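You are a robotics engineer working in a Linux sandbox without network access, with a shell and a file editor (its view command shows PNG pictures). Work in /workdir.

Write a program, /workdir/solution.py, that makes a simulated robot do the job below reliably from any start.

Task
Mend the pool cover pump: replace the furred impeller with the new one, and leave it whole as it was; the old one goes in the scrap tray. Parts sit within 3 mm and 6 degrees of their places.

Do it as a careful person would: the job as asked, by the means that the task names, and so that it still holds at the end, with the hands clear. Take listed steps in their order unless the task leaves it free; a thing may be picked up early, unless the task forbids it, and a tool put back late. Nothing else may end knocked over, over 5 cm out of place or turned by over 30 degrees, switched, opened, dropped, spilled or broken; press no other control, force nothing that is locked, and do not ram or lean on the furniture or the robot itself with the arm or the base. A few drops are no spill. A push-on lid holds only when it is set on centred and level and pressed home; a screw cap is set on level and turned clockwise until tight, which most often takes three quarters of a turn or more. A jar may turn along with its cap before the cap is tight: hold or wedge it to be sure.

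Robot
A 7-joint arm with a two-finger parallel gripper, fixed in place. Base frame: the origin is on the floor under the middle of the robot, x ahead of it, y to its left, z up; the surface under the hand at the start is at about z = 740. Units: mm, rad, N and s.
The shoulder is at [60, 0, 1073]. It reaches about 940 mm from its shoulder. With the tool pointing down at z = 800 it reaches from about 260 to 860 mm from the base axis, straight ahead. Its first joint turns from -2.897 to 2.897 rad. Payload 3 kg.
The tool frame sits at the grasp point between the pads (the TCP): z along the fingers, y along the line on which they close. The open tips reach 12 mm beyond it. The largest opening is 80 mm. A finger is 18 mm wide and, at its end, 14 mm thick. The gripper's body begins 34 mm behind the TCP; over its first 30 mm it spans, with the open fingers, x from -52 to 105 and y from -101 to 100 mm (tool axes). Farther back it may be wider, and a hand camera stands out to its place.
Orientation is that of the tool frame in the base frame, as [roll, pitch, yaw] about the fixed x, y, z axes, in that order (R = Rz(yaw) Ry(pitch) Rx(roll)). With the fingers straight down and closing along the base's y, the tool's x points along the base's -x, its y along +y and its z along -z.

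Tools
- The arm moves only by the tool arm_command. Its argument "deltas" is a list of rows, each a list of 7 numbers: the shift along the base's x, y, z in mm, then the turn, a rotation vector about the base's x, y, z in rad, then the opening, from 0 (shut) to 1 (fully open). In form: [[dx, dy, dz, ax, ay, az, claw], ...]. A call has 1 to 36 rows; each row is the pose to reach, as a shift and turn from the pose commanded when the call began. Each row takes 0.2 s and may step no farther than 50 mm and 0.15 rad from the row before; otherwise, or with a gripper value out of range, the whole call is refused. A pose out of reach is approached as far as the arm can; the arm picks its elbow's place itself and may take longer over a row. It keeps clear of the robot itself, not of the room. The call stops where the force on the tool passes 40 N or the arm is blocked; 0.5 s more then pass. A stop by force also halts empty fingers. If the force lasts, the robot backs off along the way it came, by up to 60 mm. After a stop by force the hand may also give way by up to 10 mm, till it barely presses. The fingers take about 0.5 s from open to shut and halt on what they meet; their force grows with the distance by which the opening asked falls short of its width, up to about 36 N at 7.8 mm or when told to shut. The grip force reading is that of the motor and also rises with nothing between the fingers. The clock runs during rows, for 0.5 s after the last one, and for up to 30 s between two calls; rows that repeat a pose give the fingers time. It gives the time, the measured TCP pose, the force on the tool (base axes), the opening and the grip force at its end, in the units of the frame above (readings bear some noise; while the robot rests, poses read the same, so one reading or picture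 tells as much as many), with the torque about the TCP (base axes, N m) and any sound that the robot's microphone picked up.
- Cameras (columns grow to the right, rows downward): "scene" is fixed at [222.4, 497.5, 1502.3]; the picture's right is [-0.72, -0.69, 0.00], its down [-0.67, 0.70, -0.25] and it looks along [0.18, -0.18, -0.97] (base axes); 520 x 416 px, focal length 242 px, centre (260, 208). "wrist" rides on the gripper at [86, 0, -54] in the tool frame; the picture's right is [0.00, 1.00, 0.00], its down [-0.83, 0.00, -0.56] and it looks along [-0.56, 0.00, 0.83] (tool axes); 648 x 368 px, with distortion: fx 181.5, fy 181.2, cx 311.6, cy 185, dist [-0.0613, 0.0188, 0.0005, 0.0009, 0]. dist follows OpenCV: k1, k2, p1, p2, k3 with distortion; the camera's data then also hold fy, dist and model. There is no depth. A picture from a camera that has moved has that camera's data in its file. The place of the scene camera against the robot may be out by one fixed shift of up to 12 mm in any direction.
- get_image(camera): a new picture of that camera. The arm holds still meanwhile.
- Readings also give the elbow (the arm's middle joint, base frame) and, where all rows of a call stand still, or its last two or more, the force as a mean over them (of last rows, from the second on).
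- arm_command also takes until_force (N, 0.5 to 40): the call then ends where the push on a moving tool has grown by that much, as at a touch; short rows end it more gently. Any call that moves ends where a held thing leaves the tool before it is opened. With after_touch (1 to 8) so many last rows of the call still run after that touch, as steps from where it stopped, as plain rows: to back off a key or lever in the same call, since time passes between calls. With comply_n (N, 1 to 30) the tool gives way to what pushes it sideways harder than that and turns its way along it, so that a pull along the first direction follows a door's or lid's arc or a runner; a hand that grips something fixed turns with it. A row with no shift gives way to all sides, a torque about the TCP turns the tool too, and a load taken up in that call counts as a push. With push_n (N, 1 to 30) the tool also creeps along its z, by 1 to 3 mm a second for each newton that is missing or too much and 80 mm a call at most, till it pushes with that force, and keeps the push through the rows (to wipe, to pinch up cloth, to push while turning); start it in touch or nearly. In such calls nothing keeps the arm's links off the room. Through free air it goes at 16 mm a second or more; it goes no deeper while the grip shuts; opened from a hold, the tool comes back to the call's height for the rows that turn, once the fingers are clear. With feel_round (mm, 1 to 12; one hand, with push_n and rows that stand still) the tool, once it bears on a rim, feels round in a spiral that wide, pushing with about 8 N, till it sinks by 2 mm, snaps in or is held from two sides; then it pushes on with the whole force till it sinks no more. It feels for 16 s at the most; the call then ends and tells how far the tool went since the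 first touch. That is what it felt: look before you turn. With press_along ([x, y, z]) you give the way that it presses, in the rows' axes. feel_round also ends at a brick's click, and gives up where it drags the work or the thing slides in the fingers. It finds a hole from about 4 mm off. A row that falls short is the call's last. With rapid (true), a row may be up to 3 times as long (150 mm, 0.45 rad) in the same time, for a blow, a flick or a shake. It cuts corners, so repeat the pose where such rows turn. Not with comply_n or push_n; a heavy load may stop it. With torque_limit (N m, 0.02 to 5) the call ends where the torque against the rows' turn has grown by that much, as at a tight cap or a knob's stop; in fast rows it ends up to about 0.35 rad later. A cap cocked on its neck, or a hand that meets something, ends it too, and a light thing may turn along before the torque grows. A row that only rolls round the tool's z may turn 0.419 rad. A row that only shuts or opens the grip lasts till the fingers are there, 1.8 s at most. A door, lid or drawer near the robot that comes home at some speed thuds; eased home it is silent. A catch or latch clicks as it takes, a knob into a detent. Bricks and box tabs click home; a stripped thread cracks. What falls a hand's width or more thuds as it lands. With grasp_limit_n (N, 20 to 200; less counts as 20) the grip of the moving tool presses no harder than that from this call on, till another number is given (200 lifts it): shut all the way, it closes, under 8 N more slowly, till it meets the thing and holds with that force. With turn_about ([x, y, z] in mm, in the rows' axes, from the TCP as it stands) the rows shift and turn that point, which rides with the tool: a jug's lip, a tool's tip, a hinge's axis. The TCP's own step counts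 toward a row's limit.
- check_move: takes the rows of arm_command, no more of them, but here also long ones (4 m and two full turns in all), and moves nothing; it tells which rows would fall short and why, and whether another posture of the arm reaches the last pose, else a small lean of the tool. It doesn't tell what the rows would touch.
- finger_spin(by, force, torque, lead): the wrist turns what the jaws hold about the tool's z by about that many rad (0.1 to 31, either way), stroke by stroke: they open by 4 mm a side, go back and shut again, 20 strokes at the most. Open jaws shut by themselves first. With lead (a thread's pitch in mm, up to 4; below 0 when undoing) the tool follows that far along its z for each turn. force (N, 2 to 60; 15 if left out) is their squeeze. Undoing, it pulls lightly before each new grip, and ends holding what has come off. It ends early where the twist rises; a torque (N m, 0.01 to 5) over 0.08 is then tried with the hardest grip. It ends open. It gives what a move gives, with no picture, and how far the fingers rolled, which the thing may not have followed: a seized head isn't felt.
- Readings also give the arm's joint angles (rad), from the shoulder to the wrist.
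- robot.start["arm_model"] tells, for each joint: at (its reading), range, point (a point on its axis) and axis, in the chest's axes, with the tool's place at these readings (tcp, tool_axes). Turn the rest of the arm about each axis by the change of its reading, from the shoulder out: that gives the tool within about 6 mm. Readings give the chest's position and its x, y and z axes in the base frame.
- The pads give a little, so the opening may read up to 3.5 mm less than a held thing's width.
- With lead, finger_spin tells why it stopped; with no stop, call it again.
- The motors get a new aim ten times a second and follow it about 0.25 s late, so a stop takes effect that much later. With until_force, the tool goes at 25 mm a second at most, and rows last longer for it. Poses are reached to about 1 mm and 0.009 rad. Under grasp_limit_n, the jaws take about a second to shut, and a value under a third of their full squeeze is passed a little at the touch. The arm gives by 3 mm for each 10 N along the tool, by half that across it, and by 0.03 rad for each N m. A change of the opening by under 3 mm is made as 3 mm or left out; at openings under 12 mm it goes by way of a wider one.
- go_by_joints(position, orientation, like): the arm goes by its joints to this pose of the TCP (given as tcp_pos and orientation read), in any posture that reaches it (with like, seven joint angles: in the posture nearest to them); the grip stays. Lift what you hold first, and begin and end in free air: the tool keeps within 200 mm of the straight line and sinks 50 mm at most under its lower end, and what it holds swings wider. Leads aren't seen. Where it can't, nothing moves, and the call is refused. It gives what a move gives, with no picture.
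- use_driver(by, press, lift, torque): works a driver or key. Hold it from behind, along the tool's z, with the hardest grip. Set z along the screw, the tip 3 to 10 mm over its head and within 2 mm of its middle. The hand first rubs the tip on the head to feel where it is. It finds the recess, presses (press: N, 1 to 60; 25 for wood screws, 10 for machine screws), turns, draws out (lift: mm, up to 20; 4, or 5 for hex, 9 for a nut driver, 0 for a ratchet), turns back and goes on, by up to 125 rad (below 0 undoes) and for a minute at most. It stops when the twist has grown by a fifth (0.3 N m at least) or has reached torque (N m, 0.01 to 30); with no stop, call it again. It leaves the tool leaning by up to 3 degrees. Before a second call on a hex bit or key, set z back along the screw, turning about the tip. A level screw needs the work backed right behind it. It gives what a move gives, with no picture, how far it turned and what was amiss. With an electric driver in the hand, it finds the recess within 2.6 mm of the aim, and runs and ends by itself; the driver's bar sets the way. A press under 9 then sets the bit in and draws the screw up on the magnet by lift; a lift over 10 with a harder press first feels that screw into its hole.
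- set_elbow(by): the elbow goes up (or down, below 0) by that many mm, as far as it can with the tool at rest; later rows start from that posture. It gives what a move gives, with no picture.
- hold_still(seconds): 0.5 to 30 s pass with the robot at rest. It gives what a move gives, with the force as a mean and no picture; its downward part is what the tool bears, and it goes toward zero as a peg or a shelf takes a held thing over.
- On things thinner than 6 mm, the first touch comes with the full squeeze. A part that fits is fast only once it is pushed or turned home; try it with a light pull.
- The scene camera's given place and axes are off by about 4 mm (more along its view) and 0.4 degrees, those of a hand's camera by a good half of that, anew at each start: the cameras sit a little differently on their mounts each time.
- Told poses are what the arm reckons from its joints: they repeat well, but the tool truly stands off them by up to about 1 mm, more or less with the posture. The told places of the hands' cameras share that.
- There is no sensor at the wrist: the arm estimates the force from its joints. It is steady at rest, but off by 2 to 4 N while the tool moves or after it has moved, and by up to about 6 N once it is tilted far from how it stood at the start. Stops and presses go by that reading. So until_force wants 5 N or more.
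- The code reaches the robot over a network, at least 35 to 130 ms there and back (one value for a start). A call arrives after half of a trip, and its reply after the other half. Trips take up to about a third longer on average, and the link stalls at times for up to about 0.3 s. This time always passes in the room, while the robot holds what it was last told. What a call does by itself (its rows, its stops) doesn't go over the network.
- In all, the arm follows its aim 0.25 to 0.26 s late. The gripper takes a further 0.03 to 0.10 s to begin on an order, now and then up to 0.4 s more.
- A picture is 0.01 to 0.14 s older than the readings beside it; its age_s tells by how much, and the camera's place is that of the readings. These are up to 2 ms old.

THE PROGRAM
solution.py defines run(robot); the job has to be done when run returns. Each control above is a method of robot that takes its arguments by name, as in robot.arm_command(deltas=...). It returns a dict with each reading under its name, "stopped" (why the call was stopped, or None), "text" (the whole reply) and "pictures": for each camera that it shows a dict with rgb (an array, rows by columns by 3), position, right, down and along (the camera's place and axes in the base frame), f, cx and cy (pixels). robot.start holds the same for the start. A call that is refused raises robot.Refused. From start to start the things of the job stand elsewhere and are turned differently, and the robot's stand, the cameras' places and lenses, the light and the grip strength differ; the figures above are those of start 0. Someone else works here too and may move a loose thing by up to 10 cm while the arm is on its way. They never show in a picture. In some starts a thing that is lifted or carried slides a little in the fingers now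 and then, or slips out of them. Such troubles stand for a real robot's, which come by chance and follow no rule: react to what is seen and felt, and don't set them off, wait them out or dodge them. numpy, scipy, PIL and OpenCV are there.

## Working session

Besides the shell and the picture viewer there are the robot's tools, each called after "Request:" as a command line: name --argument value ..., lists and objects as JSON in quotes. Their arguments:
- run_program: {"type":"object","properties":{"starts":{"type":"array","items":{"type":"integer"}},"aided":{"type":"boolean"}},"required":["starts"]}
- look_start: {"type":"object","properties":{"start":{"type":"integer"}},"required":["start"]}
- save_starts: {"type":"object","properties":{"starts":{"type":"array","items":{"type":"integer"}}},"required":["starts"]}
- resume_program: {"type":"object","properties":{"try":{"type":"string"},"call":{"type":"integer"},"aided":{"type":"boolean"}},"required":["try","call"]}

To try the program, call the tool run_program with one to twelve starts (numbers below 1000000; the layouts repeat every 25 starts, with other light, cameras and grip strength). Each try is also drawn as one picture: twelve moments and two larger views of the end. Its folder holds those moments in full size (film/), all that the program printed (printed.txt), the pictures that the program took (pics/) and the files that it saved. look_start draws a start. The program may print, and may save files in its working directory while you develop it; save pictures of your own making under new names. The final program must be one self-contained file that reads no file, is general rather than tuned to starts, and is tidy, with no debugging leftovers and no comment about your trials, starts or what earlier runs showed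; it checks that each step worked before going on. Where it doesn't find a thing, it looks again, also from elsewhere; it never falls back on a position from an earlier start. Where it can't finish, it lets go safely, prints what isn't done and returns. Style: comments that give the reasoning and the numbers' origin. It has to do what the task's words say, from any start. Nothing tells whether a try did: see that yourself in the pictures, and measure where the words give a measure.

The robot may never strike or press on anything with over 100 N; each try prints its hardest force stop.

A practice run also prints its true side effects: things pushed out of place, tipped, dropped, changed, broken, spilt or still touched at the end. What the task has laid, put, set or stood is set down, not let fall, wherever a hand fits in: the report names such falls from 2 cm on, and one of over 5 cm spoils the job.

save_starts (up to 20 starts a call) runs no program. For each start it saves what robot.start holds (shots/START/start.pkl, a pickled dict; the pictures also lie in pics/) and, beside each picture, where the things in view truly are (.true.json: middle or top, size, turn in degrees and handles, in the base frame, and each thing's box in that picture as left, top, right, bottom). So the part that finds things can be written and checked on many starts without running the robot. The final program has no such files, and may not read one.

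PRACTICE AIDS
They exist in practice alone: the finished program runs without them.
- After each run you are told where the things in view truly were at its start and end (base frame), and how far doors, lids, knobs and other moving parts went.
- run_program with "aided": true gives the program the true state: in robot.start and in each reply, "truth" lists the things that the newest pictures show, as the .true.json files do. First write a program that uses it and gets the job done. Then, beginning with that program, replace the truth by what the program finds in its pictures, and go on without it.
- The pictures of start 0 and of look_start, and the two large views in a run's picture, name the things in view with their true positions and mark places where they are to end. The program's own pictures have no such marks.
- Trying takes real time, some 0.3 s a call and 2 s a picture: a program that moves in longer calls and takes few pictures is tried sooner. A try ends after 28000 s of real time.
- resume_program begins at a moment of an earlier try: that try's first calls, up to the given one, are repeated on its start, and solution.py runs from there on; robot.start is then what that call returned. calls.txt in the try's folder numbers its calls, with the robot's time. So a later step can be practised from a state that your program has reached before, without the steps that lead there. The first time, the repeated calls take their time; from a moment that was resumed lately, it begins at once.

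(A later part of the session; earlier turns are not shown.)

Request:
run_program --starts '[1,2,3,4,5,6,7,8,12,13,18,20]' --aided true

```text
start 1: the program ran to its end; ended at 163 s after 144 calls; force stops 0; side effects: cp cage is still touched; picture: runs/011_start1/film.png
truly, at the start (base frame, mm): pool cover pump middle [486.0, 516.0, 787.0], turned -25.0 degrees; new impeller middle [766.0, 445.0, 770.0], turned 130.0 degrees; filter foam middle [478.0, 519.0, 874.0], turned -25.0 degrees; strainer cage middle [478.0, 519.0, 871.0], turned -25.0 degrees; scrap top [346.0, 714.0, 744.0], turned -45.0 degrees
truly, at the end (base frame, mm): pool cover pump middle [486.0, 516.0, 787.0], turned -25.0 degrees; filter foam middle [477.0, 519.0, 874.0], turned -30.0 degrees; pump chamber middle [478.0, 519.0, 858.0], turned -24.0 degrees; strainer cage middle [465.0, 528.0, 926.0], turned 62.0 degrees; furred impeller middle [346.0, 715.0, 775.0], turned -22.0 degrees; scrap top [346.0, 714.0, 744.0], turned -45.0 degrees; impeller holder middle [643.0, 403.0, 756.0], turned -45.0 degrees; scrap tray middle [346.0, 714.0, 752.0], turned -45.0 degrees; leaflet middle [792.0, 718.0, 873.0], turned -62.0 degrees
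{'pool cover pump': ([486.0, 516.0, 787.0], -25.0, 0), 'new impeller': ([766.0, 445.0, 770.0], 130.0, 0), 'filter foam': ([478.0, 519.0, 874.0], -25.0, 0), 'strainer cage': ([478.0, 519.0, 871.0], -25.0, 0), 'scrap': ([346.0, 714.0, 744.0], -45.0, None), 'impeller holder': ([643.0, 403.0, 756.0], -45.0, 0), 'scrap tray': ([346.0, 714.0, 752.0], -45.0, 0)}
gripped 32.8 strainer cage rel [  0.9   0.5 -15.2] tilt 0 gap 65.2 34.2 
pull 6 [] -0.5
lifted 39.6 strainer cage rel [  0.5   0.8 -16.1] tilt 0 gap 65.5 34.0 
carried 41.8 strainer cage rel [  0.9   1.1 -15.3] tilt 0 gap 65.5 33.8 
parked 798.1
gripped 57.6 pump chamber rel [ 0.1 -0.6 -0.6] tilt 0 gap 57.4 33.6 
pull 1 ['heard: pop'] -6.2
lifted 60.3 pump chamber rel [ 0.4  0.  -0.4] tilt 0 gap 57.4 34.0 
carried 62.8 pump chamber rel [ 0.  -0.1  0. ] tilt 0 gap 57.4 33.5 
parked 770.5
gripped 78.1 furred impeller rel [  0.9   0.3 -27.1] tilt 0 gap 40.3 34.2 
lifted 79.3 furred impeller rel [  0.    0.4 -27.2] tilt 0 gap 40.3 34.3 
carried 81.7 furred impeller rel [  0.    0.8 -26.6] tilt 0 gap 40.3 33.6 
parked 801.9
gripped 98.3 new impeller rel [  0.5   0.6 -24.9] tilt 1 gap 40.3 34.2 
lifted 100.0 new impeller rel [ -0.1   0.  -25. ] tilt 1 gap 40.3 34.4 
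carried 103.4 new impeller rel [ -0.1   0.3 -25. ] tilt 0 gap 40.3 33.8 
touch 0.6000000000000227
gripped 120.6 pump chamber rel [ 0.4  0.2 -0.4] tilt 0 gap 57.4 34.0 
lifted 122.5 pump chamber rel [ 0.2  0.1 -0.4] tilt 0 gap 57.4 34.2 
carried 124.6 pump chamber rel [ 0.9  0.  -0.5] tilt 0 gap 57.4 34.3 
touch 1.1000000000000227
push 3 ['heard: snap'] [-4.3, -6.2, 20.4]
gripped 145.5 strainer cage rel [-24.4  14.  -13.9] tilt 164 gap 6.2 33.9 
lifted 147.6 strainer cage rel [-25.   14.1 -13.8] tilt 164 gap 6.2 34.1 
carried 149.0 strainer cage rel [-21.1  19.5 -14.6] tilt 164 gap 6.2 33.8 
touch 59.60000000000002
push 6 [] [-5.1, -9.1, 35.1]

start 2: the program ran to its end; ended at 157 s after 137 calls; force stops 0; side effects: none; picture: runs/011_start2/film.png
truly, at the start (base frame, mm): pool cover pump middle [528.0, 648.0, 787.0], turned -44.0 degrees; new impeller middle [357.0, 622.0, 770.0], turned -63.0 degrees; filter foam middle [522.0, 655.0, 874.0], turned -44.0 degrees; pump chamber middle [522.0, 655.0, 858.0], turned -44.0 degrees; strainer cage middle [522.0, 655.0, 871.0], turned -44.0 degrees; scrap top [240.0, 750.0, 744.0], turned -45.0 degrees; impeller holder middle [537.0, 438.0, 756.0], turned -45.0 degrees
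truly, at the end (base frame, mm): pool cover pump middle [528.0, 648.0, 787.0], turned -44.0 degrees; filter foam middle [520.0, 655.0, 874.0], turned -38.0 degrees; pump chamber middle [522.0, 655.0, 858.0], turned -43.0 degrees; strainer cage middle [522.0, 655.0, 871.0], turned -44.0 degrees; furred impeller middle [240.0, 750.0, 775.0], turned -13.0 degrees; scrap top [240.0, 750.0, 744.0], turned -45.0 degrees; leaflet middle [670.0, 817.0, 873.0], turned -50.0 degrees; impeller holder middle [537.0, 438.0, 756.0], turned -45.0 degrees; scrap tray middle [240.0, 750.0, 752.0], turned -45.0 degrees
{'pool cover pump': ([528.0, 648.0, 787.0], -44.0, 0), 'new impeller': ([357.0, 622.0, 770.0], -63.0, 0), 'filter foam': ([522.0, 655.0, 874.0], -44.0, 0), 'pump chamber': ([522.0, 655.0, 858.0], -44.0, 0), 'strainer cage': ([522.0, 655.0, 871.0], -44.0, 0), 'scrap': ([240.0, 750.0, 744.0], -45.0, None), 'impeller holder': ([537.0, 438.0, 756.0], -45.0, 0), 'scrap tray': ([240.0, 750.0, 752.0], -45.0, 0)}
gripped 30.5 strainer cage rel [ -0.1  -0.4 -15.5] tilt 0 gap 65.0 31.0 
pull 1 ['heard: pop'] -6.3
lifted 33.6 strainer cage rel [ -0.4  -1.3 -16. ] tilt 0 gap 65.2 30.6 
carried 36.2 strainer cage rel [ -0.2  -0.9 -16.2] tilt 1 gap 65.2 31.0 
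parked 798.4
gripped 51.4 pump chamber rel [ 0.2 -0.1 -0.3] tilt 0 gap 57.0 31.0 
pull 1 ['heard: pop'] -7.4
lifted 54.1 pump chamber rel [-0.5 -0.6 -0.8] tilt 0 gap 57.0 30.9 
carried 56.9 pump chamber rel [ 0.3 -0.1  0. ] tilt 0 gap 57.0 31.5 
parked 770.2
gripped 72.3 furred impeller rel [  0.2   0.4 -27.3] tilt 0 gap 40.2 30.9 
lifted 73.5 furred impeller rel [  0.4   0.4 -26.9] tilt 0 gap 40.2 30.9 
carried 76.2 furred impeller rel [  0.    1.1 -27.5] tilt 0 gap 40.2 31.6 
parked 802.0
gripped 91.2 new impeller rel [ -0.4  -0.2 -25.6] tilt 0 gap 40.2 30.9 
lifted 92.8 new impeller rel [  0.7   0.3 -25.9] tilt 0 gap 40.2 31.2 
carried 94.6 new impeller rel [  0.3  -0.1 -25.7] tilt 0 gap 40.2 31.2 
touch 0.8999999999999773
gripped 111.1 pump chamber rel [ 0.3 -0.1 -0.9] tilt 0 gap 57.0 31.4 
lifted 113.1 pump chamber rel [ 0.4 -0.2 -0.8] tilt 0 gap 57.0 31.0 
carried 116.1 pump chamber rel [ 0.2  0.5 -0.6] tilt 1 gap 57.0 31.4 
touch 1.6999999999999318
push 3 ['heard: snap'] [-8.2, -8.8, 17.1]
gripped 136.8 strainer cage rel [  0.1   0.3 -15.3] tilt 0 gap 65.0 31.1 
lifted 138.8 strainer cage rel [  0.2   0.5 -15.6] tilt 0 gap 65.0 31.4 
carried 141.2 strainer cage rel [  0.3   0.  -15.5] tilt 1 gap 65.0 30.7 
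touch 1.7000000000000455
push 4 ['heard: snap'] [-6.3, -6.1, 20.1]

start 3: the program ran to its end; ended at 170 s after 137 calls; force stops 0; side effects: none; picture: runs/011_start3/film.png
truly, at the start (base frame, mm): pool cover pump middle [557.0, 593.0, 787.0], turned -33.0 degrees; new impeller middle [398.0, 376.0, 770.0], turned 24.0 degrees; filter foam middle [549.0, 598.0, 874.0], turned -33.0 degrees; strainer cage middle [549.0, 598.0, 871.0], turned -33.0 degrees; scrap top [390.0, 728.0, 744.0], turned 21.0 degrees
truly, at the end (base frame, mm): pool cover pump middle [557.0, 593.0, 787.0], turned -33.0 degrees; filter foam middle [549.0, 598.0, 874.0], turned -32.0 degrees; pump chamber middle [549.0, 598.0, 858.0], turned -32.0 degrees; strainer cage middle [549.0, 598.0, 871.0], turned -32.0 degrees; furred impeller middle [389.0, 728.0, 775.0], turned -24.0 degrees; scrap top [390.0, 728.0, 744.0], turned 21.0 degrees; impeller holder middle [502.0, 474.0, 756.0], turned -45.0 degrees; scrap tray middle [390.0, 728.0, 752.0], turned 21.0 degrees; leaflet middle [556.0, 935.0, 873.0], turned -47.0 degrees
{'pool cover pump': ([557.0, 593.0, 787.0], -33.0, 0), 'new impeller': ([398.0, 376.0, 770.0], 24.0, 0), 'filter foam': ([549.0, 598.0, 874.0], -33.0, 0), 'strainer cage': ([549.0, 598.0, 871.0], -33.0, 0), 'scrap': ([390.0, 728.0, 744.0], 21.0, None), 'impeller holder': ([502.0, 474.0, 756.0], -45.0, 0)}
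gripped 35.7 strainer cage rel [ -0.1  -0.1 -14.2] tilt 0 gap 64.8 28.0 
pull 1 ['heard: pop'] -5.4
lifted 39.1 strainer cage rel [  1.5  -0.2 -13.8] tilt 0 gap 64.8 28.2 
carried 41.4 strainer cage rel [  0.8   0.4 -14.3] tilt 0 gap 64.8 28.2 
parked 797.0
gripped 58.3 pump chamber rel [-0.6 -0.5 -0.7] tilt 0 gap 56.7 27.9 
pull 1 ['heard: pop'] -6.5
lifted 61.5 pump chamber rel [-0.1  0.2 -0.4] tilt 0 gap 56.7 27.9 
carried 63.9 pump chamber rel [-0.6 -0.2 -0.6] tilt 1 gap 56.7 28.0 
parked 770.7
gripped 80.5 furred impeller rel [  0.3  -0.8 -26.8] tilt 0 gap 40.3 28.1 
lifted 81.9 furred impeller rel [ -0.1  -0.8 -26.6] tilt 0 gap 40.3 28.0 
carried 84.1 furred impeller rel [  0.   -0.1 -27.3] tilt 0 gap 40.3 28.0 
parked 801.5
gripped 101.1 new impeller rel [  0.   -0.2 -26.3] tilt 0 gap 40.3 28.5 
lifted 102.9 new impeller rel [  0.3   0.5 -26.2] tilt 0 gap 40.3 28.2 
carried 105.5 new impeller rel [  0.4  -0.1 -27.3] tilt 0 gap 40.3 28.4 
touch 0.0
gripped 122.5 pump chamber rel [ 0.2  0.  -1.3] tilt 0 gap 56.7 28.8 
lifted 124.5 pump chamber rel [ 0.6 -0.8 -1.5] tilt 0 gap 56.7 28.0 
carried 126.8 pump chamber rel [ 0.2  0.  -1.6] tilt 0 gap 56.7 27.9 
touch 1.1000000000000227
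push 4 ['heard: snap'] [-4.5, -5.1, 22.6]
gripped 150.1 strainer cage rel [  0.6  -0.1 -13.9] tilt 0 gap 65.1 27.9 
lifted 152.3 strainer cage rel [  0.5   0.4 -14.5] tilt 0 gap 65.1 28.0 
carried 154.8 strainer cage rel [  0.1  -0.4 -15.6] tilt 0 gap 65.1 28.0 
touch 0.39999999999997726
push 3 ['heard: snap'] [-5.1, -8.0, 20.0]

start 4: the program ran to its end; ended at 152 s after 128 calls; force stops 0; side effects: none; picture: runs/011_start4/film.png
truly, at the start (base frame, mm): pool cover pump middle [510.0, 634.0, 787.0], turned -38.0 degrees; new impeller middle [534.0, 395.0, 757.0], turned -29.0 degrees; strainer cage middle [503.0, 639.0, 871.0], turned -38.0 degrees; scrap top [276.0, 785.0, 744.0], turned -45.0 degrees
truly, at the end (base frame, mm): pool cover pump middle [510.0, 634.0, 787.0], turned -38.0 degrees; new impeller middle [534.0, 395.0, 757.0], turned -29.0 degrees; filter foam middle [504.0, 638.0, 874.0], turned -44.0 degrees; pump chamber middle [503.0, 639.0, 858.0], turned -38.0 degrees; strainer cage middle [503.0, 639.0, 871.0], turned -37.0 degrees; furred impeller middle [276.0, 786.0, 775.0], turned -15.0 degrees; scrap top [276.0, 785.0, 744.0], turned -45.0 degrees; impeller holder middle [475.0, 448.0, 756.0], turned -31.0 degrees; leaflet middle [739.0, 790.0, 873.0], turned -49.0 degrees; scrap tray middle [276.0, 785.0, 752.0], turned -45.0 degrees
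{'pool cover pump': ([510.0, 634.0, 787.0], -38.0, 0), 'new impeller': ([534.0, 395.0, 757.0], -29.0, 75), 'strainer cage': ([503.0, 639.0, 871.0], -38.0, 0), 'scrap': ([276.0, 785.0, 744.0], -45.0, None), 'filter foam': ([503.0, 639.0, 874.0], -38.0, 0), 'impeller holder': ([475.0, 448.0, 756.0], -31.0, 0)}
gripped 32.8 strainer cage rel [  0.1  -0.1 -14.4] tilt 0 gap 63.8 37.0 
pull 1 ['heard: pop'] -3.2
lifted 35.9 strainer cage rel [ -0.3  -0.5 -14.8] tilt 0 gap 64.0 36.9 
carried 37.9 strainer cage rel [  0.4  -0.1 -14.8] tilt 0 gap 64.0 37.7 
parked 797.3
gripped 53.4 pump chamber rel [ 0.   0.1 -1.3] tilt 0 gap 56.2 37.1 
pull 1 ['heard: pop'] -3.8
lifted 56.0 pump chamber rel [ 0.3  0.3 -1.1] tilt 0 gap 56.2 37.1 
carried 58.9 pump chamber rel [ 0.2  0.3 -1.8] tilt 0 gap 56.2 36.8 
parked 771.4
gripped 74.6 furred impeller rel [  0.6   0.1 -26.3] tilt 0 gap 40.2 37.0 
lifted 75.9 furred impeller rel [  0.2   0.3 -26. ] tilt 0 gap 40.2 36.7 
carried 78.3 furred impeller rel [  0.2   0.8 -26.5] tilt 1 gap 40.2 37.2 
parked 800.7
LYING {'name': 'new impeller', 'centre': [534.0, 395.0, 757.0], 'size': [41.0, 41.0, 61.0], 'yaw': -29.0, 'tilt': 75, 'foot_top_z': [729.0, 785.0]}
gripped 106.1 pump chamber rel [-0.3  0.2 -1.2] tilt 0 gap 56.2 36.8 
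lifted 107.9 pump chamber rel [ 0.4  0.3 -0.6] tilt 0 gap 56.2 36.9 
carried 110.8 pump chamber rel [ 0.1  0.2 -1.7] tilt 1 gap 56.2 37.2 
touch 0.5
push 3 ['heard: snap'] [-3.0, -7.3, 19.1]
gripped 132.2 strainer cage rel [  0.9   0.2 -14.1] tilt 0 gap 63.8 36.9 
lifted 134.4 strainer cage rel [  1.1   0.4 -14.8] tilt 0 gap 63.8 37.0 
carried 136.5 strainer cage rel [  1.1  -0.5 -15.2] tilt 1 gap 63.8 37.0 
touch 0.599999999999909
push 4 ['heard: snap'] [-3.3, -7.4, 22.1]

start 5: the program ran to its end; ended at 160 s after 136 calls; force stops 0; side effects: none; picture: runs/011_start5/film.png
truly, at the start (base frame, mm): pool cover pump middle [338.0, 582.0, 787.0], turned -136.0 degrees; new impeller middle [477.0, 437.0, 770.0], turned 100.0 degrees; filter foam middle [345.0, 588.0, 874.0], turned -136.0 degrees; strainer cage middle [345.0, 588.0, 871.0], turned -136.0 degrees; scrap top [276.0, 785.0, 744.0], turned -45.0 degrees
truly, at the end (base frame, mm): pool cover pump middle [338.0, 582.0, 787.0], turned -136.0 degrees; filter foam middle [344.0, 589.0, 874.0], turned -136.0 degrees; pump chamber middle [345.0, 588.0, 858.0], turned -136.0 degrees; strainer cage middle [345.0, 588.0, 871.0], turned -136.0 degrees; furred impeller middle [276.0, 784.0, 775.0], turned -136.0 degrees; scrap top [276.0, 785.0, 744.0], turned -45.0 degrees; scrap tray middle [276.0, 785.0, 752.0], turned -45.0 degrees; impeller holder middle [573.0, 474.0, 756.0], turned -45.0 degrees; leaflet middle [618.0, 852.0, 873.0], turned -61.0 degrees
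{'pool cover pump': ([338.0, 582.0, 787.0], -136.0, 0), 'new impeller': ([477.0, 437.0, 770.0], 100.0, 0), 'filter foam': ([345.0, 588.0, 874.0], -136.0, 0), 'strainer cage': ([345.0, 588.0, 871.0], -136.0, 0), 'scrap': ([276.0, 785.0, 744.0], -45.0, None), 'impeller holder': ([573.0, 474.0, 756.0], -45.0, 0)}
gripped 32.8 strainer cage rel [ -0.3   0.1 -15.1] tilt 0 gap 65.0 36.0 
pull 1 ['heard: pop'] -3.6
lifted 35.9 strainer cage rel [ -0.3   1.1 -15.5] tilt 0 gap 65.2 36.2 
carried 38.1 strainer cage rel [  0.3   0.6 -15.3] tilt 0 gap 65.2 35.6 
parked 797.7
gripped 55.0 pump chamber rel [ 0.2  0.3 -1.9] tilt 0 gap 57.1 36.0 
pull 1 ['heard: pop'] -3.5
lifted 57.7 pump chamber rel [-0.2  0.4 -1.3] tilt 0 gap 57.1 36.0 
carried 59.7 pump chamber rel [ 0.1  1.  -1.9] tilt 1 gap 57.1 36.0 
parked 771.9
gripped 74.8 furred impeller rel [ -0.7  -0.7 -26.7] tilt 0 gap 40.3 36.5 
lifted 76.0 furred impeller rel [ -0.9  -0.8 -26.5] tilt 0 gap 40.3 35.9 
carried 78.1 furred impeller rel [ -0.3  -0.8 -27.3] tilt 0 gap 40.3 35.9 
parked 801.1
gripped 97.2 new impeller rel [  0.4   0.  -26.4] tilt 0 gap 40.3 36.2 
lifted 98.9 new impeller rel [  0.1   0.3 -26.8] tilt 0 gap 40.3 35.9 
carried 100.9 new impeller rel [ -0.9  -0.1 -26.7] tilt 1 gap 40.3 36.2 
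touch 0.5
gripped 117.0 pump chamber rel [-0.3  0.1 -1. ] tilt 0 gap 57.1 35.9 
lifted 118.8 pump chamber rel [-0.4 -0.5 -0.6] tilt 0 gap 57.1 36.0 
carried 120.9 pump chamber rel [ 0.2  0.4 -0.8] tilt 1 gap 57.1 35.8 
touch 1.7000000000000455
push 3 ['heard: snap'] [-2.2, -5.1, 21.2]
gripped 141.7 strainer cage rel [  0.4   0.7 -14.4] tilt 0 gap 65.2 36.0 
lifted 143.7 strainer cage rel [  0.4   0.7 -14.7] tilt 0 gap 65.2 35.7 
carried 145.9 strainer cage rel [  0.    1.  -14.9] tilt 1 gap 65.2 36.3 
touch 1.3000000000000682
push 3 ['heard: snap'] [-3.7, -6.0, 23.2]

start 6: the program ran to its end; ended at 169 s after 138 calls; force stops 0; side effects: none; picture: runs/011_start6/film.png
truly, at the start (base frame, mm): pool cover pump middle [469.0, 420.0, 787.0], turned -15.0 degrees; new impeller middle [625.0, 588.0, 770.0], turned -19.0 degrees; filter foam middle [460.0, 422.0, 874.0], turned -15.0 degrees; strainer cage middle [460.0, 422.0, 871.0], turned -15.0 degrees; scrap top [417.0, 714.0, 744.0], turned -45.0 degrees
truly, at the end (base frame, mm): pool cover pump middle [469.0, 420.0, 787.0], turned -15.0 degrees; new impeller middle [597.0, 567.0, 757.0], turned -42.0 degrees; filter foam middle [459.0, 422.0, 874.0], turned -12.0 degrees; pump chamber middle [460.0, 422.0, 858.0], turned -14.0 degrees; strainer cage middle [460.0, 422.0, 871.0], turned -13.0 degrees; furred impeller middle [417.0, 715.0, 775.0], turned -27.0 degrees; scrap top [417.0, 714.0, 744.0], turned -45.0 degrees; impeller holder middle [714.0, 403.0, 756.0], turned -45.0 degrees; scrap tray middle [417.0, 714.0, 752.0], turned -45.0 degrees
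{'pool cover pump': ([469.0, 420.0, 787.0], -15.0, 0), 'new impeller': ([625.0, 588.0, 770.0], -19.0, 0), 'filter foam': ([460.0, 422.0, 874.0], -15.0, 0), 'strainer cage': ([460.0, 422.0, 871.0], -15.0, 0), 'scrap': ([417.0, 714.0, 744.0], -45.0, None), 'pump chamber': ([460.0, 422.0, 858.0], -15.0, 0), 'impeller holder': ([714.0, 403.0, 756.0], -45.0, 0)}
gripped 33.5 strainer cage rel [ -0.1   0.4 -14.6] tilt 0 gap 63.6 28.2 
pull 1 ['heard: pop'] -5.7
lifted 37.3 strainer cage rel [  0.2   0.6 -15.6] tilt 0 gap 63.6 28.1 
carried 39.5 strainer cage rel [ -0.4  -0.2 -14.9] tilt 1 gap 63.6 27.8 
parked 797.7
gripped 56.1 pump chamber rel [-0.5 -0.1 -1.7] tilt 0 gap 55.8 28.1 
pull 1 ['heard: pop'] -2.2
lifted 58.9 pump chamber rel [ 0.1 -0.5 -0.7] tilt 0 gap 55.8 28.3 
carried 61.1 pump chamber rel [-0.7  0.2 -1.4] tilt 0 gap 55.8 28.1 
parked 777.1
gripped 76.3 furred impeller rel [  0.4  -0.1 -27. ] tilt 0 gap 40.6 27.6 
lifted 77.6 furred impeller rel [  0.7   0.2 -26.7] tilt 0 gap 40.6 28.0 
carried 80.3 furred impeller rel [ -0.4   0.8 -26.5] tilt 0 gap 40.6 28.5 
parked 801.2
gripped 96.7 new impeller rel [ -0.5  -0.7 -25.3] tilt 0 gap 40.6 28.3 
lifted 98.4 new impeller rel [ -34.2  -25.6 -131.5] tilt 74 gap 0.0 20.3 
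carried 100.8 new impeller rel [ 136.9  145.  -152.5] tilt 74 gap 0.0 19.8 
touch -7.7999999999999545
gripped 123.5 pump chamber rel [ 0.1 -0.7 -1.2] tilt 0 gap 55.8 27.8 
lifted 125.5 pump chamber rel [ 0.4 -0.3 -0.9] tilt 0 gap 55.8 27.9 
carried 127.6 pump chamber rel [-0.1 -0.5 -1.4] tilt 1 gap 55.8 28.2 
touch 1.1000000000000227
push 3 ['heard: snap'] [-6.7, -7.4, 27.7]
MOVED strainer cage [268. 400. 782.] [295. 444. 782.]
gripped 149.9 strainer cage rel [  0.3  -0.2 -14.5] tilt 0 gap 63.6 27.7 
lifted 152.0 strainer cage rel [ -0.5  -0.4 -14.6] tilt 0 gap 63.6 28.3 
carried 154.0 strainer cage rel [ -0.4   0.7 -14.8] tilt 1 gap 63.6 28.0 
touch 1.7000000000000455
push 3 ['heard: snap'] [-4.4, -6.7, 23.5]

start 7: the program ran to its end; ended at 181 s after 150 calls; force stops 0; side effects: none; picture: runs/011_start7/film.png
truly, at the start (base frame, mm): pool cover pump middle [620.0, 564.0, 787.0], turned -22.0 degrees; new impeller middle [552.0, 287.0, 770.0], turned -34.0 degrees; filter foam middle [611.0, 567.0, 874.0], turned -22.0 degrees; pump chamber middle [611.0, 567.0, 858.0], turned -22.0 degrees; strainer cage middle [611.0, 567.0, 871.0], turned -22.0 degrees; scrap top [311.0, 679.0, 744.0], turned -45.0 degrees
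truly, at the end (base frame, mm): pool cover pump middle [620.0, 564.0, 787.0], turned -22.0 degrees; new impeller middle [585.0, 247.0, 757.0], turned -6.0 degrees; filter foam middle [611.0, 567.0, 874.0], turned -17.0 degrees; pump chamber middle [611.0, 567.0, 858.0], turned -17.0 degrees; leaflet middle [704.0, 783.0, 873.0], turned -48.0 degrees; impeller holder middle [608.0, 368.0, 756.0], turned -45.0 degrees; scrap tray middle [311.0, 679.0, 752.0], turned -45.0 degrees
{'pool cover pump': ([620.0, 564.0, 787.0], -22.0, 0), 'new impeller': ([552.0, 287.0, 770.0], -34.0, 0), 'filter foam': ([611.0, 567.0, 874.0], -22.0, 0), 'pump chamber': ([611.0, 567.0, 858.0], -22.0, 0), 'strainer cage': ([611.0, 567.0, 871.0], -22.0, 0), 'scrap': ([311.0, 679.0, 744.0], -45.0, None), 'impeller holder': ([608.0, 368.0, 756.0], -45.0, 0), 'scrap tray': ([311.0, 679.0, 752.0], -45.0, 0)}
gripped 31.3 strainer cage rel [  0.1   0.2 -14.5] tilt 0 gap 64.6 26.7 
pull 1 ['heard: pop'] -6.2
lifted 34.5 strainer cage rel [  0.5   0.1 -14.9] tilt 0 gap 65.0 26.7 
carried 36.6 strainer cage rel [  0.    0.7 -14.9] tilt 1 gap 65.0 27.0 
parked 790.1
gripped 57.2 pump chamber rel [-0.3  0.1 -0.3] tilt 0 gap 57.0 26.8 
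pull 1 ['heard: pop'] -5.8
lifted 60.2 pump chamber rel [ 0.2  0.2 -0.2] tilt 0 gap 57.0 27.2 
carried 63.2 pump chamber rel [0.6 0.5 0.4] tilt 0 gap 56.2 24.9 
parked 770.3
gripped 79.7 furred impeller rel [  0.4  -0.3 -26.9] tilt 0 gap 40.3 27.7 
lifted 80.9 furred impeller rel [  0.    0.9 -27.3] tilt 0 gap 40.3 27.1 
carried 83.8 furred impeller rel [ -0.8   0.2 -27. ] tilt 0 gap 40.3 26.8 
parked 801.1
gripped 102.0 new impeller rel [ -0.6   0.1 -26.9] tilt 1 gap 40.3 26.6 
lifted 103.5 new impeller rel [  32.7  -39.3 -116. ] tilt 74 gap 0.0 19.9 
carried 106.2 new impeller rel [ -26.5 -319.4 -153.1] tilt 74 gap 0.0 19.4 
touch -68.20000000000005
gripped 125.3 pump chamber rel [ 0.3  0.6 -0.3] tilt 0 gap 56.2 27.1 
lifted 127.2 pump chamber rel [ 0.3  0.5 -0.2] tilt 0 gap 56.2 27.2 
carried 130.3 pump chamber rel [1.1 0.8 0. ] tilt 0 gap 56.2 26.9 
touch 1.6000000000000227
push 4 ['heard: snap'] [-3.3, -6.4, 21.8]
gripped 152.9 strainer cage rel [  2.8   5.8 -44.8] tilt 90 gap 0.0 19.4 
lifted 154.8 strainer cage rel [   2.6    6.7 -187.9] tilt 90 gap 0.0 19.5 
carried 158.5 strainer cage rel [-410.7    8.5 -188.5] tilt 90 gap 0.0 19.6 
touch -99.20000000000005
push 11 [] [2.2, 0.5, 2.4]

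start 8: the program ran to its end; ended at 178 s after 137 calls; force stops 0; side effects: none; picture: runs/011_start8/film.png
truly, at the start (base frame, mm): pool cover pump middle [452.0, 600.0, 787.0], turned -73.0 degrees; new impeller middle [738.0, 428.0, 770.0], turned -120.0 degrees; filter foam middle [449.0, 608.0, 874.0], turned -73.0 degrees; strainer cage middle [449.0, 608.0, 871.0], turned -73.0 degrees; scrap top [311.0, 750.0, 744.0], turned -45.0 degrees
truly, at the end (base frame, mm): pool cover pump middle [452.0, 600.0, 787.0], turned -73.0 degrees; new impeller middle [738.0, 427.0, 771.0], turned -120.0 degrees; filter foam middle [449.0, 609.0, 874.0], turned -69.0 degrees; pump chamber middle [449.0, 608.0, 858.0], turned -68.0 degrees; strainer cage middle [449.0, 608.0, 871.0], turned -72.0 degrees; scrap top [311.0, 750.0, 744.0], turned -45.0 degrees; scrap tray middle [311.0, 750.0, 752.0], turned -45.0 degrees; impeller holder middle [608.0, 439.0, 756.0], turned -45.0 degrees; leaflet middle [718.0, 791.0, 873.0], turned -49.0 degrees
{'pool cover pump': ([452.0, 600.0, 787.0], -73.0, 0), 'new impeller': ([738.0, 428.0, 770.0], -120.0, 0), 'filter foam': ([449.0, 608.0, 874.0], -73.0, 0), 'strainer cage': ([449.0, 608.0, 871.0], -73.0, 0), 'scrap': ([311.0, 750.0, 744.0], -45.0, None), 'impeller holder': ([608.0, 439.0, 756.0], -45.0, 0), 'scrap tray': ([311.0, 750.0, 752.0], -45.0, 0)}
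gripped 36.1 strainer cage rel [  0.2   0.  -15.5] tilt 0 gap 65.0 32.9 
pull 1 ['heard: pop'] -7.9
lifted 39.6 strainer cage rel [  0.8   0.7 -15.8] tilt 0 gap 65.2 32.9 
carried 41.8 strainer cage rel [  0.7   0.8 -15.8] tilt 1 gap 65.2 32.9 
parked 798.2
gripped 58.0 pump chamber rel [ 0.5 -0.1  0. ] tilt 0 gap 57.1 33.4 
pull 1 ['heard: pop'] -5.3
lifted 61.0 pump chamber rel [ 0.4 -0.2  0.4] tilt 0 gap 57.1 33.0 
carried 63.2 pump chamber rel [-0.2  0.8  0.6] tilt 0 gap 57.1 33.0 
parked 769.9
gripped 79.6 furred impeller rel [  0.5   0.2 -27.3] tilt 0 gap 40.3 33.2 
lifted 80.9 furred impeller rel [  0.9   0.3 -84.7] tilt 0 gap 0.0 24.6 
carried 83.1 furred impeller rel [ 139.1 -141.6  -84.5] tilt 0 gap 0.0 24.2 
parked 793.0
gripped 101.0 new impeller rel [  0.2   0.5 -25. ] tilt 0 gap 40.3 32.8 
lifted 102.5 new impeller rel [   0.5   -0.7 -106.2] tilt 0 gap 0.0 25.6 
carried 105.6 new impeller rel [ 288.4 -180.7 -139.1] tilt 0 gap 0.0 26.0 
touch -7.5
gripped 130.7 pump chamber rel [ 0.1 -0.1 -1.3] tilt 0 gap 57.4 32.6 
lifted 132.7 pump chamber rel [ 0.9  0.4 -1.6] tilt 0 gap 56.8 30.8 
carried 134.8 pump chamber rel [ 0.5 -0.1 -1.9] tilt 0 gap 56.5 31.3 
touch 0.8999999999999773
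push 3 ['heard: snap'] [-5.4, -4.6, 20.4]
gripped 157.9 strainer cage rel [ -0.3  -1.2 -14.9] tilt 0 gap 65.2 33.0 
lifted 160.1 strainer cage rel [  0.2  -1.  -14.9] tilt 1 gap 65.2 32.3 
carried 162.2 strainer cage rel [  0.2  -1.3 -15.4] tilt 0 gap 65.2 33.0 
touch 1.3000000000000682
push 4 ['heard: snap'] [-6.6, -8.1, 22.3]

start 12: the program ran to its end; ended at 167 s after 142 calls; force stops 0; side effects: none; picture: runs/011_start12/film.png
truly, at the start (base frame, mm): pool cover pump middle [676.0, 437.0, 787.0], turned -123.0 degrees; new impeller middle [590.0, 352.0, 770.0], turned -159.0 degrees; filter foam middle [681.0, 445.0, 874.0], turned -123.0 degrees; strainer cage middle [681.0, 445.0, 871.0], turned -123.0 degrees; scrap top [453.0, 537.0, 744.0], turned -45.0 degrees
truly, at the end (base frame, mm): pool cover pump middle [677.0, 437.0, 787.0], turned -123.0 degrees; filter foam middle [682.0, 444.0, 874.0], turned -122.0 degrees; pump chamber middle [681.0, 444.0, 858.0], turned -122.0 degrees; strainer cage middle [681.0, 444.0, 871.0], turned -123.0 degrees; furred impeller middle [453.0, 537.0, 775.0], turned -95.0 degrees; scrap top [453.0, 537.0, 744.0], turned -45.0 degrees; leaflet middle [836.0, 577.0, 873.0], turned -50.0 degrees; impeller holder middle [750.0, 226.0, 756.0], turned -45.0 degrees; scrap tray middle [453.0, 537.0, 752.0], turned -45.0 degrees
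{'pool cover pump': ([676.0, 437.0, 787.0], -123.0, 0), 'new impeller': ([590.0, 352.0, 770.0], -159.0, 0), 'filter foam': ([681.0, 445.0, 874.0], -123.0, 0), 'strainer cage': ([681.0, 445.0, 871.0], -123.0, 0), 'scrap': ([453.0, 537.0, 744.0], -45.0, None), 'scrap tray': ([453.0, 537.0, 752.0], -45.0, 0), 'impeller holder': ([750.0, 226.0, 756.0], -45.0, 0)}
gripped 33.4 strainer cage rel [ -0.2  -0.9 -14.9] tilt 0 gap 65.0 37.0 
pull 6 [] -1.9
lifted 41.8 strainer cage rel [  0.3  -0.3 -15.1] tilt 0 gap 65.2 36.8 
carried 44.6 strainer cage rel [  0.4  -0.8 -15.4] tilt 0 gap 65.0 37.5 
parked 797.9
gripped 60.5 pump chamber rel [-0.1 -0.5 -0.3] tilt 0 gap 57.0 36.6 
pull 1 ['heard: pop'] -5.0
lifted 63.4 pump chamber rel [ 0.4 -1.1 -1.1] tilt 0 gap 57.0 36.8 
carried 66.2 pump chamber rel [ 0.5 -1.1 -1.2] tilt 0 gap 57.0 37.2 
parked 770.6
gripped 81.9 furred impeller rel [  0.   -0.7 -27.1] tilt 0 gap 40.2 37.0 
lifted 83.2 furred impeller rel [  0.1  -1.2 -26.6] tilt 0 gap 40.2 37.4 
carried 85.7 furred impeller rel [ -0.3  -0.6 -26.9] tilt 1 gap 40.2 37.1 
parked 801.7
gripped 101.4 new impeller rel [  0.8   0.2 -25.9] tilt 1 gap 40.2 36.8 
lifted 103.0 new impeller rel [  0.3  -0.3 -26.4] tilt 1 gap 40.2 37.1 
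carried 104.7 new impeller rel [  0.9   0.1 -25.9] tilt 1 gap 40.2 37.4 
touch 1.1000000000000227
gripped 121.3 pump chamber rel [ 0.9 -0.5 -1.2] tilt 0 gap 57.0 37.2 
lifted 123.2 pump chamber rel [ 0.2  0.  -0.8] tilt 0 gap 57.0 37.0 
carried 125.9 pump chamber rel [ 0.4 -1.2 -1.4] tilt 0 gap 57.0 37.3 
touch 0.8999999999999773
push 3 ['heard: snap'] [-5.6, -5.8, 17.7]
gripped 147.1 strainer cage rel [ -0.5  -0.6 -14.4] tilt 0 gap 65.0 36.7 
lifted 149.2 strainer cage rel [  0.6  -0.9 -14.8] tilt 0 gap 65.0 37.3 
carried 151.8 strainer cage rel [  0.3  -1.6 -15.8] tilt 1 gap 65.0 37.5 
touch 2.2000000000000455
push 4 ['heard: snap'] [-4.4, -6.8, 19.8]

start 13: the program ran to its end; ended at 164 s after 138 calls; force stops 0; side effects: none; picture: runs/011_start13/film.png
truly, at the start (base frame, mm): pool cover pump middle [644.0, 503.0, 787.0], turned -114.0 degrees; new impeller middle [614.0, 253.0, 780.0], turned 138.0 degrees; filter foam middle [648.0, 511.0, 874.0], turned -114.0 degrees; strainer cage middle [648.0, 511.0, 871.0], turned -114.0 degrees; scrap top [452.0, 537.0, 744.0], turned -45.0 degrees
truly, at the end (base frame, mm): pool cover pump middle [644.0, 503.0, 787.0], turned -114.0 degrees; filter foam middle [648.0, 511.0, 874.0], turned -109.0 degrees; pump chamber middle [648.0, 511.0, 858.0], turned -109.0 degrees; strainer cage middle [648.0, 511.0, 871.0], turned -113.0 degrees; furred impeller middle [452.0, 537.0, 775.0], turned -96.0 degrees; scrap top [452.0, 537.0, 744.0], turned -45.0 degrees; leaflet middle [819.0, 671.0, 873.0], turned -54.0 degrees; scrap tray middle [452.0, 537.0, 752.0], turned -45.0 degrees; impeller holder middle [610.0, 282.0, 756.0], turned -41.0 degrees
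{'pool cover pump': ([644.0, 503.0, 787.0], -114.0, 0), 'new impeller': ([614.0, 253.0, 780.0], 138.0, 0), 'filter foam': ([648.0, 511.0, 874.0], -114.0, 0), 'strainer cage': ([648.0, 511.0, 871.0], -114.0, 0), 'scrap': ([452.0, 537.0, 744.0], -45.0, None), 'impeller holder': ([610.0, 282.0, 756.0], -41.0, 0), 'scrap tray': ([452.0, 537.0, 752.0], -45.0, 0)}
gripped 30.2 strainer cage rel [  0.   -0.1 -14.1] tilt 0 gap 64.2 36.7 
pull 1 ['heard: pop'] -5.7
lifted 33.4 strainer cage rel [  0.8   0.3 -14. ] tilt 0 gap 64.4 37.2 
carried 36.0 strainer cage rel [  1.    0.7 -13.7] tilt 0 gap 64.4 36.9 
parked 796.3
gripped 54.4 pump chamber rel [ 0.2 -0.1 -0.5] tilt 0 gap 56.6 36.5 
pull 1 ['heard: pop'] -5.6
lifted 57.1 pump chamber rel [ 0.5  0.2 -0.1] tilt 0 gap 56.6 37.3 
carried 60.3 pump chamber rel [0.3 0.3 1. ] tilt 0 gap 56.6 36.5 
parked 769.8
gripped 76.0 furred impeller rel [  0.4   0.4 -26.5] tilt 1 gap 40.2 37.1 
lifted 77.3 furred impeller rel [  0.6   0.  -25.4] tilt 0 gap 40.2 37.2 
carried 79.4 furred impeller rel [  0.3   0.3 -28.5] tilt 1 gap 40.2 36.6 
parked 803.0
gripped 94.8 new impeller rel [  1.2   0.2 -25.8] tilt 1 gap 40.2 37.3 
lifted 96.5 new impeller rel [  0.9   0.8 -25.9] tilt 1 gap 40.2 37.1 
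carried 99.2 new impeller rel [  1.    1.2 -26.2] tilt 0 gap 40.2 37.1 
touch 1.099999999999909
gripped 116.1 pump chamber rel [ 0.2 -0.5 -1.3] tilt 0 gap 56.4 36.9 
lifted 118.0 pump chamber rel [ 0.9  0.9 -0.2] tilt 0 gap 56.4 36.8 
carried 121.0 pump chamber rel [ 0.7  0.1 -2.9] tilt 0 gap 55.6 34.0 
touch 0.7000000000000455
push 4 ['heard: snap'] [-5.0, -6.0, 23.0]
gripped 143.1 strainer cage rel [ -0.2  -0.9 -14.2] tilt 0 gap 64.2 37.2 
lifted 145.1 strainer cage rel [  1.   -0.5 -13.7] tilt 0 gap 64.2 37.5 
carried 147.8 strainer cage rel [  0.1  -0.7 -15.1] tilt 0 gap 64.2 37.1 
touch 1.5
push 4 ['heard: snap'] [-2.9, -5.9, 23.1]

start 18: the program ran to its end; ended at 169 s after 142 calls; force stops 0; side effects: none; picture: runs/011_start18/film.png
truly, at the start (base frame, mm): pool cover pump middle [518.0, 611.0, 787.0], turned -76.0 degrees; new impeller middle [617.0, 524.0, 780.0], turned 109.0 degrees; filter foam middle [516.0, 619.0, 874.0], turned -76.0 degrees; strainer cage middle [516.0, 619.0, 871.0], turned -76.0 degrees; scrap top [346.0, 785.0, 744.0], turned -45.0 degrees
truly, at the end (base frame, mm): pool cover pump middle [518.0, 611.0, 787.0], turned -76.0 degrees; filter foam middle [515.0, 620.0, 874.0], turned -76.0 degrees; pump chamber middle [516.0, 619.0, 858.0], turned -76.0 degrees; strainer cage middle [516.0, 619.0, 871.0], turned -76.0 degrees; furred impeller middle [346.0, 787.0, 775.0], turned -80.0 degrees; scrap top [346.0, 785.0, 744.0], turned -45.0 degrees; impeller holder middle [658.0, 514.0, 756.0], turned -57.0 degrees; scrap tray middle [346.0, 785.0, 752.0], turned -45.0 degrees; leaflet middle [832.0, 746.0, 873.0], turned -27.0 degrees
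{'pool cover pump': ([518.0, 611.0, 787.0], -76.0, 0), 'new impeller': ([617.0, 524.0, 780.0], 109.0, 0), 'filter foam': ([516.0, 619.0, 874.0], -76.0, 0), 'strainer cage': ([516.0, 619.0, 871.0], -76.0, 0), 'scrap': ([346.0, 785.0, 744.0], -45.0, None), 'pump chamber': ([516.0, 619.0, 858.0], -76.0, 0)}
gripped 34.6 strainer cage rel [  0.2  -0.1 -14.5] tilt 0 gap 65.1 31.1 
pull 1 ['heard: pop'] -4.6
lifted 37.7 strainer cage rel [  0.    1.  -14.9] tilt 0 gap 65.1 31.4 
carried 39.8 strainer cage rel [ -0.1   0.8 -15.5] tilt 1 gap 65.1 31.1 
parked 797.5
gripped 55.3 pump chamber rel [0.5 0.7 0.2] tilt 0 gap 57.2 30.4 
pull 6 [] 0.9
lifted 61.8 pump chamber rel [0.2 1.  0.5] tilt 0 gap 57.2 31.0 
carried 63.8 pump chamber rel [ 0.3  0.1 -0.2] tilt 0 gap 57.2 30.9 
parked 769.8
gripped 80.6 furred impeller rel [  0.6   1.6 -26.3] tilt 0 gap 40.3 31.5 
lifted 82.0 furred impeller rel [  0.6   1.2 -25.9] tilt 0 gap 40.3 30.8 
carried 85.0 furred impeller rel [  1.1   0.9 -26.4] tilt 1 gap 40.3 31.0 
parked 801.0
gripped 103.8 new impeller rel [ -1.   -0.5 -26.2] tilt 1 gap 40.3 31.1 
lifted 105.5 new impeller rel [ -0.8  -0.3 -30. ] tilt 0 gap 40.0 30.5 
carried 107.6 new impeller rel [ -0.2  -0.5 -29. ] tilt 0 gap 40.0 30.0 
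touch 0.8999999999999773
gripped 123.4 pump chamber rel [-0.1 -0.4 -1.5] tilt 0 gap 57.2 30.7 
lifted 125.2 pump chamber rel [-0.3  0.2 -1.4] tilt 0 gap 57.2 30.6 
carried 127.3 pump chamber rel [ 0.6 -0.4 -2.2] tilt 0 gap 57.2 31.0 
touch 0.6999999999999318
push 3 ['heard: snap'] [-1.4, -5.3, 17.3]
gripped 149.4 strainer cage rel [  0.1   0.7 -14. ] tilt 0 gap 65.1 31.3 
lifted 151.4 strainer cage rel [  0.3   0.5 -14. ] tilt 0 gap 65.1 31.3 
carried 153.5 strainer cage rel [  0.9   1.  -14.6] tilt 0 gap 65.1 31.5 
touch 1.6999999999999318
push 4 ['heard: snap'] [-1.0, -4.6, 22.2]

start 20: the program ran to its end; ended at 161 s after 142 calls; force stops 0; side effects: none; picture: runs/011_start20/film.png
truly, at the start (base frame, mm): pool cover pump middle [459.0, 660.0, 787.0], turned -40.0 degrees; new impeller middle [674.0, 399.0, 770.0], turned -108.0 degrees; filter foam middle [452.0, 666.0, 874.0], turned -40.0 degrees; strainer cage middle [452.0, 666.0, 871.0], turned -40.0 degrees; scrap top [382.0, 820.0, 744.0], turned -45.0 degrees
truly, at the end (base frame, mm): pool cover pump middle [459.0, 660.0, 787.0], turned -40.0 degrees; new impeller middle [631.0, 445.0, 757.0], turned -127.0 degrees; filter foam middle [452.0, 666.0, 874.0], turned -39.0 degrees; pump chamber middle [452.0, 666.0, 858.0], turned -39.0 degrees; strainer cage middle [452.0, 666.0, 871.0], turned -39.0 degrees; furred impeller middle [381.0, 819.0, 775.0], turned -21.0 degrees; scrap top [382.0, 820.0, 744.0], turned -45.0 degrees; scrap tray middle [382.0, 820.0, 752.0], turned -45.0 degrees; impeller holder middle [679.0, 509.0, 756.0], turned -45.0 degrees; leaflet middle [765.0, 837.0, 873.0], turned -54.0 degrees
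{'pool cover pump': ([459.0, 660.0, 787.0], -40.0, 0), 'new impeller': ([674.0, 399.0, 770.0], -108.0, 0), 'filter foam': ([452.0, 666.0, 874.0], -40.0, 0), 'strainer cage': ([452.0, 666.0, 871.0], -40.0, 0), 'scrap': ([382.0, 820.0, 744.0], -45.0, None), 'impeller holder': ([679.0, 509.0, 756.0], -45.0, 0)}
gripped 31.5 strainer cage rel [ -0.9   0.9 -14. ] tilt 0 gap 65.1 32.8 
pull 2 ['heard: pop'] -8.6
lifted 35.2 strainer cage rel [ -1.4   0.4 -15. ] tilt 0 gap 65.3 33.1 
carried 37.2 strainer cage rel [ -0.9   0.1 -14.2] tilt 0 gap 65.3 33.3 
parked 797.1
gripped 52.3 pump chamber rel [-0.7  1.4 -0.5] tilt 0 gap 57.1 33.6 
pull 2 ['heard: pop'] -7.6
lifted 55.6 pump chamber rel [-0.5  0.4 -0.7] tilt 0 gap 57.1 33.1 
carried 57.7 pump chamber rel [-0.9  0.7 -0.4] tilt 0 gap 57.1 32.7 
parked 770.7
gripped 73.1 furred impeller rel [ -1.   -0.3 -26.7] tilt 0 gap 40.3 32.9 
lifted 74.3 furred impeller rel [ -1.8   0.5 -26.8] tilt 0 gap 40.3 32.9 
carried 76.1 furred impeller rel [ -1.1  -0.6 -26.4] tilt 0 gap 40.3 32.9 
parked 801.1
gripped 93.2 new impeller rel [  0.4   0.6 -26. ] tilt 0 gap 40.3 33.4 
lifted 94.5 new impeller rel [ -46.6   49.9 -129.1] tilt 73 gap 0.0 23.6 
carried 97.5 new impeller rel [ 178.8 -220.9 -152.7] tilt 74 gap 0.0 23.7 
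touch -71.0
gripped 116.4 pump chamber rel [-0.2  0.5 -1.1] tilt 0 gap 57.0 32.9 
lifted 118.2 pump chamber rel [-0.7  0.2 -0.8] tilt 0 gap 57.0 33.1 
carried 120.2 pump chamber rel [-0.5  0.8 -1.1] tilt 0 gap 57.0 32.8 
touch 1.1999999999999318
push 4 ['heard: snap'] [-6.4, -7.0, 20.4]
gripped 141.3 strainer cage rel [ -1.1   0.  -14.3] tilt 0 gap 65.3 32.6 
lifted 143.3 strainer cage rel [ -0.3   0.3 -14. ] tilt 0 gap 65.3 33.3 
carried 145.5 strainer cage rel [ -0.9   0.1 -14.2] tilt 0 gap 65.3 33.2 
touch 1.599999999999909
push 4 ['heard: snap'] [-4.2, -6.1, 19.6]
```

```bash
cd /workdir; cat > hist.py <<'E'
import sys,pickle,glob,numpy as np
R=sys.argv[1]; names=sys.argv[2:]
prev={}
for f in sorted(glob.glob(R+'/d*.pkl')):
    d=pickle.load(open(f,'rb'))
    s=''
    for t in d.get('truth',[]):
        if any(n in t['name'] for n in names):
            v=(t['centre'],t['yaw'],t['tilt'])
            if prev.get(t['name'])!=v: s+=f" {t['name']} {v}"
            prev[t['name']]=v
    if s: print(f.split('/')[-1],d.get('clock'),d.get('tcp_pos'),d.get('finger_gap'),s)
E
python3 hist.py runs/011_start1 cage; echo; python3 hist.py runs/011_start6 cage chamber; echo; python3 hist.py runs/011_start7 cage; sed -n 20,45p runs/011_start7/calls.txt | tr '\n' ';'
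```

```text
d01_first.pkl None None None  strainer cage ([478.0, 519.0, 871.0], -25.0, 0)
d11_grip.pkl None None None  strainer cage ([479.0, 519.0, 871.0], -25.0, 0)
d12_held.pkl None None None  strainer cage ([478.0, 519.0, 949.0], -25.0, 0)
d13_held.pkl None None None  strainer cage ([288.0, 491.0, 950.0], -11.0, 0)
d14_parked.pkl None None None  strainer cage ([293.0, 487.0, 832.0], -11.0, 0)
d15_over.pkl None None None  strainer cage ([387.0, 442.0, 779.0], 134.0, 141)
d39_grip.pkl None None None  strainer cage ([362.0, 457.0, 787.0], 127.0, 164)
d40_held.pkl None None None  strainer cage ([362.0, 456.0, 946.0], 127.0, 164)
d41_held.pkl None None None  strainer cage ([457.0, 539.0, 946.0], 113.0, 164)
d42_fitted.pkl None None None  strainer cage ([466.0, 529.0, 926.0], 63.0, 151)

d01_first.pkl None None None  strainer cage ([460.0, 422.0, 871.0], -15.0, 0)
d02_survey.pkl None None None  pump chamber ([460.0, 422.0, 858.0], -15.0, 0)
d12_held.pkl None None None  strainer cage ([460.0, 422.0, 950.0], -15.0, 0)
d13_held.pkl None None None  strainer cage ([267.0, 399.0, 950.0], 1.0, 1)
d14_parked.pkl None None None  strainer cage ([268.0, 400.0, 782.0], 1.0, 0)
d18_held.pkl None None None  pump chamber ([460.0, 422.0, 904.0], -15.0, 0)
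d19_held.pkl None None None  pump chamber ([464.0, 219.0, 904.0], -32.0, 0)
d20_parked.pkl None None None  pump chamber ([464.0, 219.0, 770.0], -32.0, 0)
d35_held.pkl None None None  pump chamber ([464.0, 219.0, 904.0], -32.0, 0)
d36_held.pkl None None None  pump chamber ([461.0, 422.0, 903.0], -14.0, 1)
d37_fitted.pkl None None None  pump chamber ([460.0, 422.0, 858.0], -14.0, 0)
d38_hover.pkl None None None  strainer cage ([295.0, 444.0, 782.0], 3.0, 0)
d40_grip.pkl None None None  strainer cage ([295.0, 444.0, 783.0], 3.0, 0)
d41_held.pkl None None None  strainer cage ([294.0, 444.0, 945.0], 3.0, 0)
d42_held.pkl None None None  strainer cage ([460.0, 422.0, 945.0], -13.0, 1)
d43_fitted.pkl None None None  strainer cage ([460.0, 422.0, 871.0], -13.0, 0)

d01_first.pkl None None None  strainer cage ([611.0, 567.0, 871.0], -22.0, 0)
d12_held.pkl None None None  strainer cage ([612.0, 567.0, 950.0], -22.0, 0)
d13_held.pkl None None None  strainer cage ([437.0, 480.0, 950.0], -15.0, 1)
d14_parked.pkl None None None  strainer cage ([197.0, 570.0, 773.0], 58.0, 90)
d39_grip.pkl None None None  strainer cage ([200.0, 576.0, 772.0], 69.0, 90)
20 26.0 s arm_command;21 26.8 s arm_command;22 26.9 s get_image;23 29.9 s arm_command;24 31.3 s arm_command;25 31.4 s get_image;26 32.2 s arm_command;27 33.1 s arm_command;28 34.5 s arm_command;29 34.6 s get_image;30 36.6 s arm_command;31 36.7 s get_image;32 37.9 s arm_command;33 45.3 s arm_command;34 46.9 s arm_command;35 48.1 s arm_command;36 48.1 s get_image;37 49.3 s arm_command;38 50.9 s arm_command;39 51.0 s get_image;40 51.8 s arm_command;41 52.7 s arm_command;42 52.8 s get_image;43 55.8 s arm_command;44 57.2 s arm_command;45 57.3 s get_image;
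```

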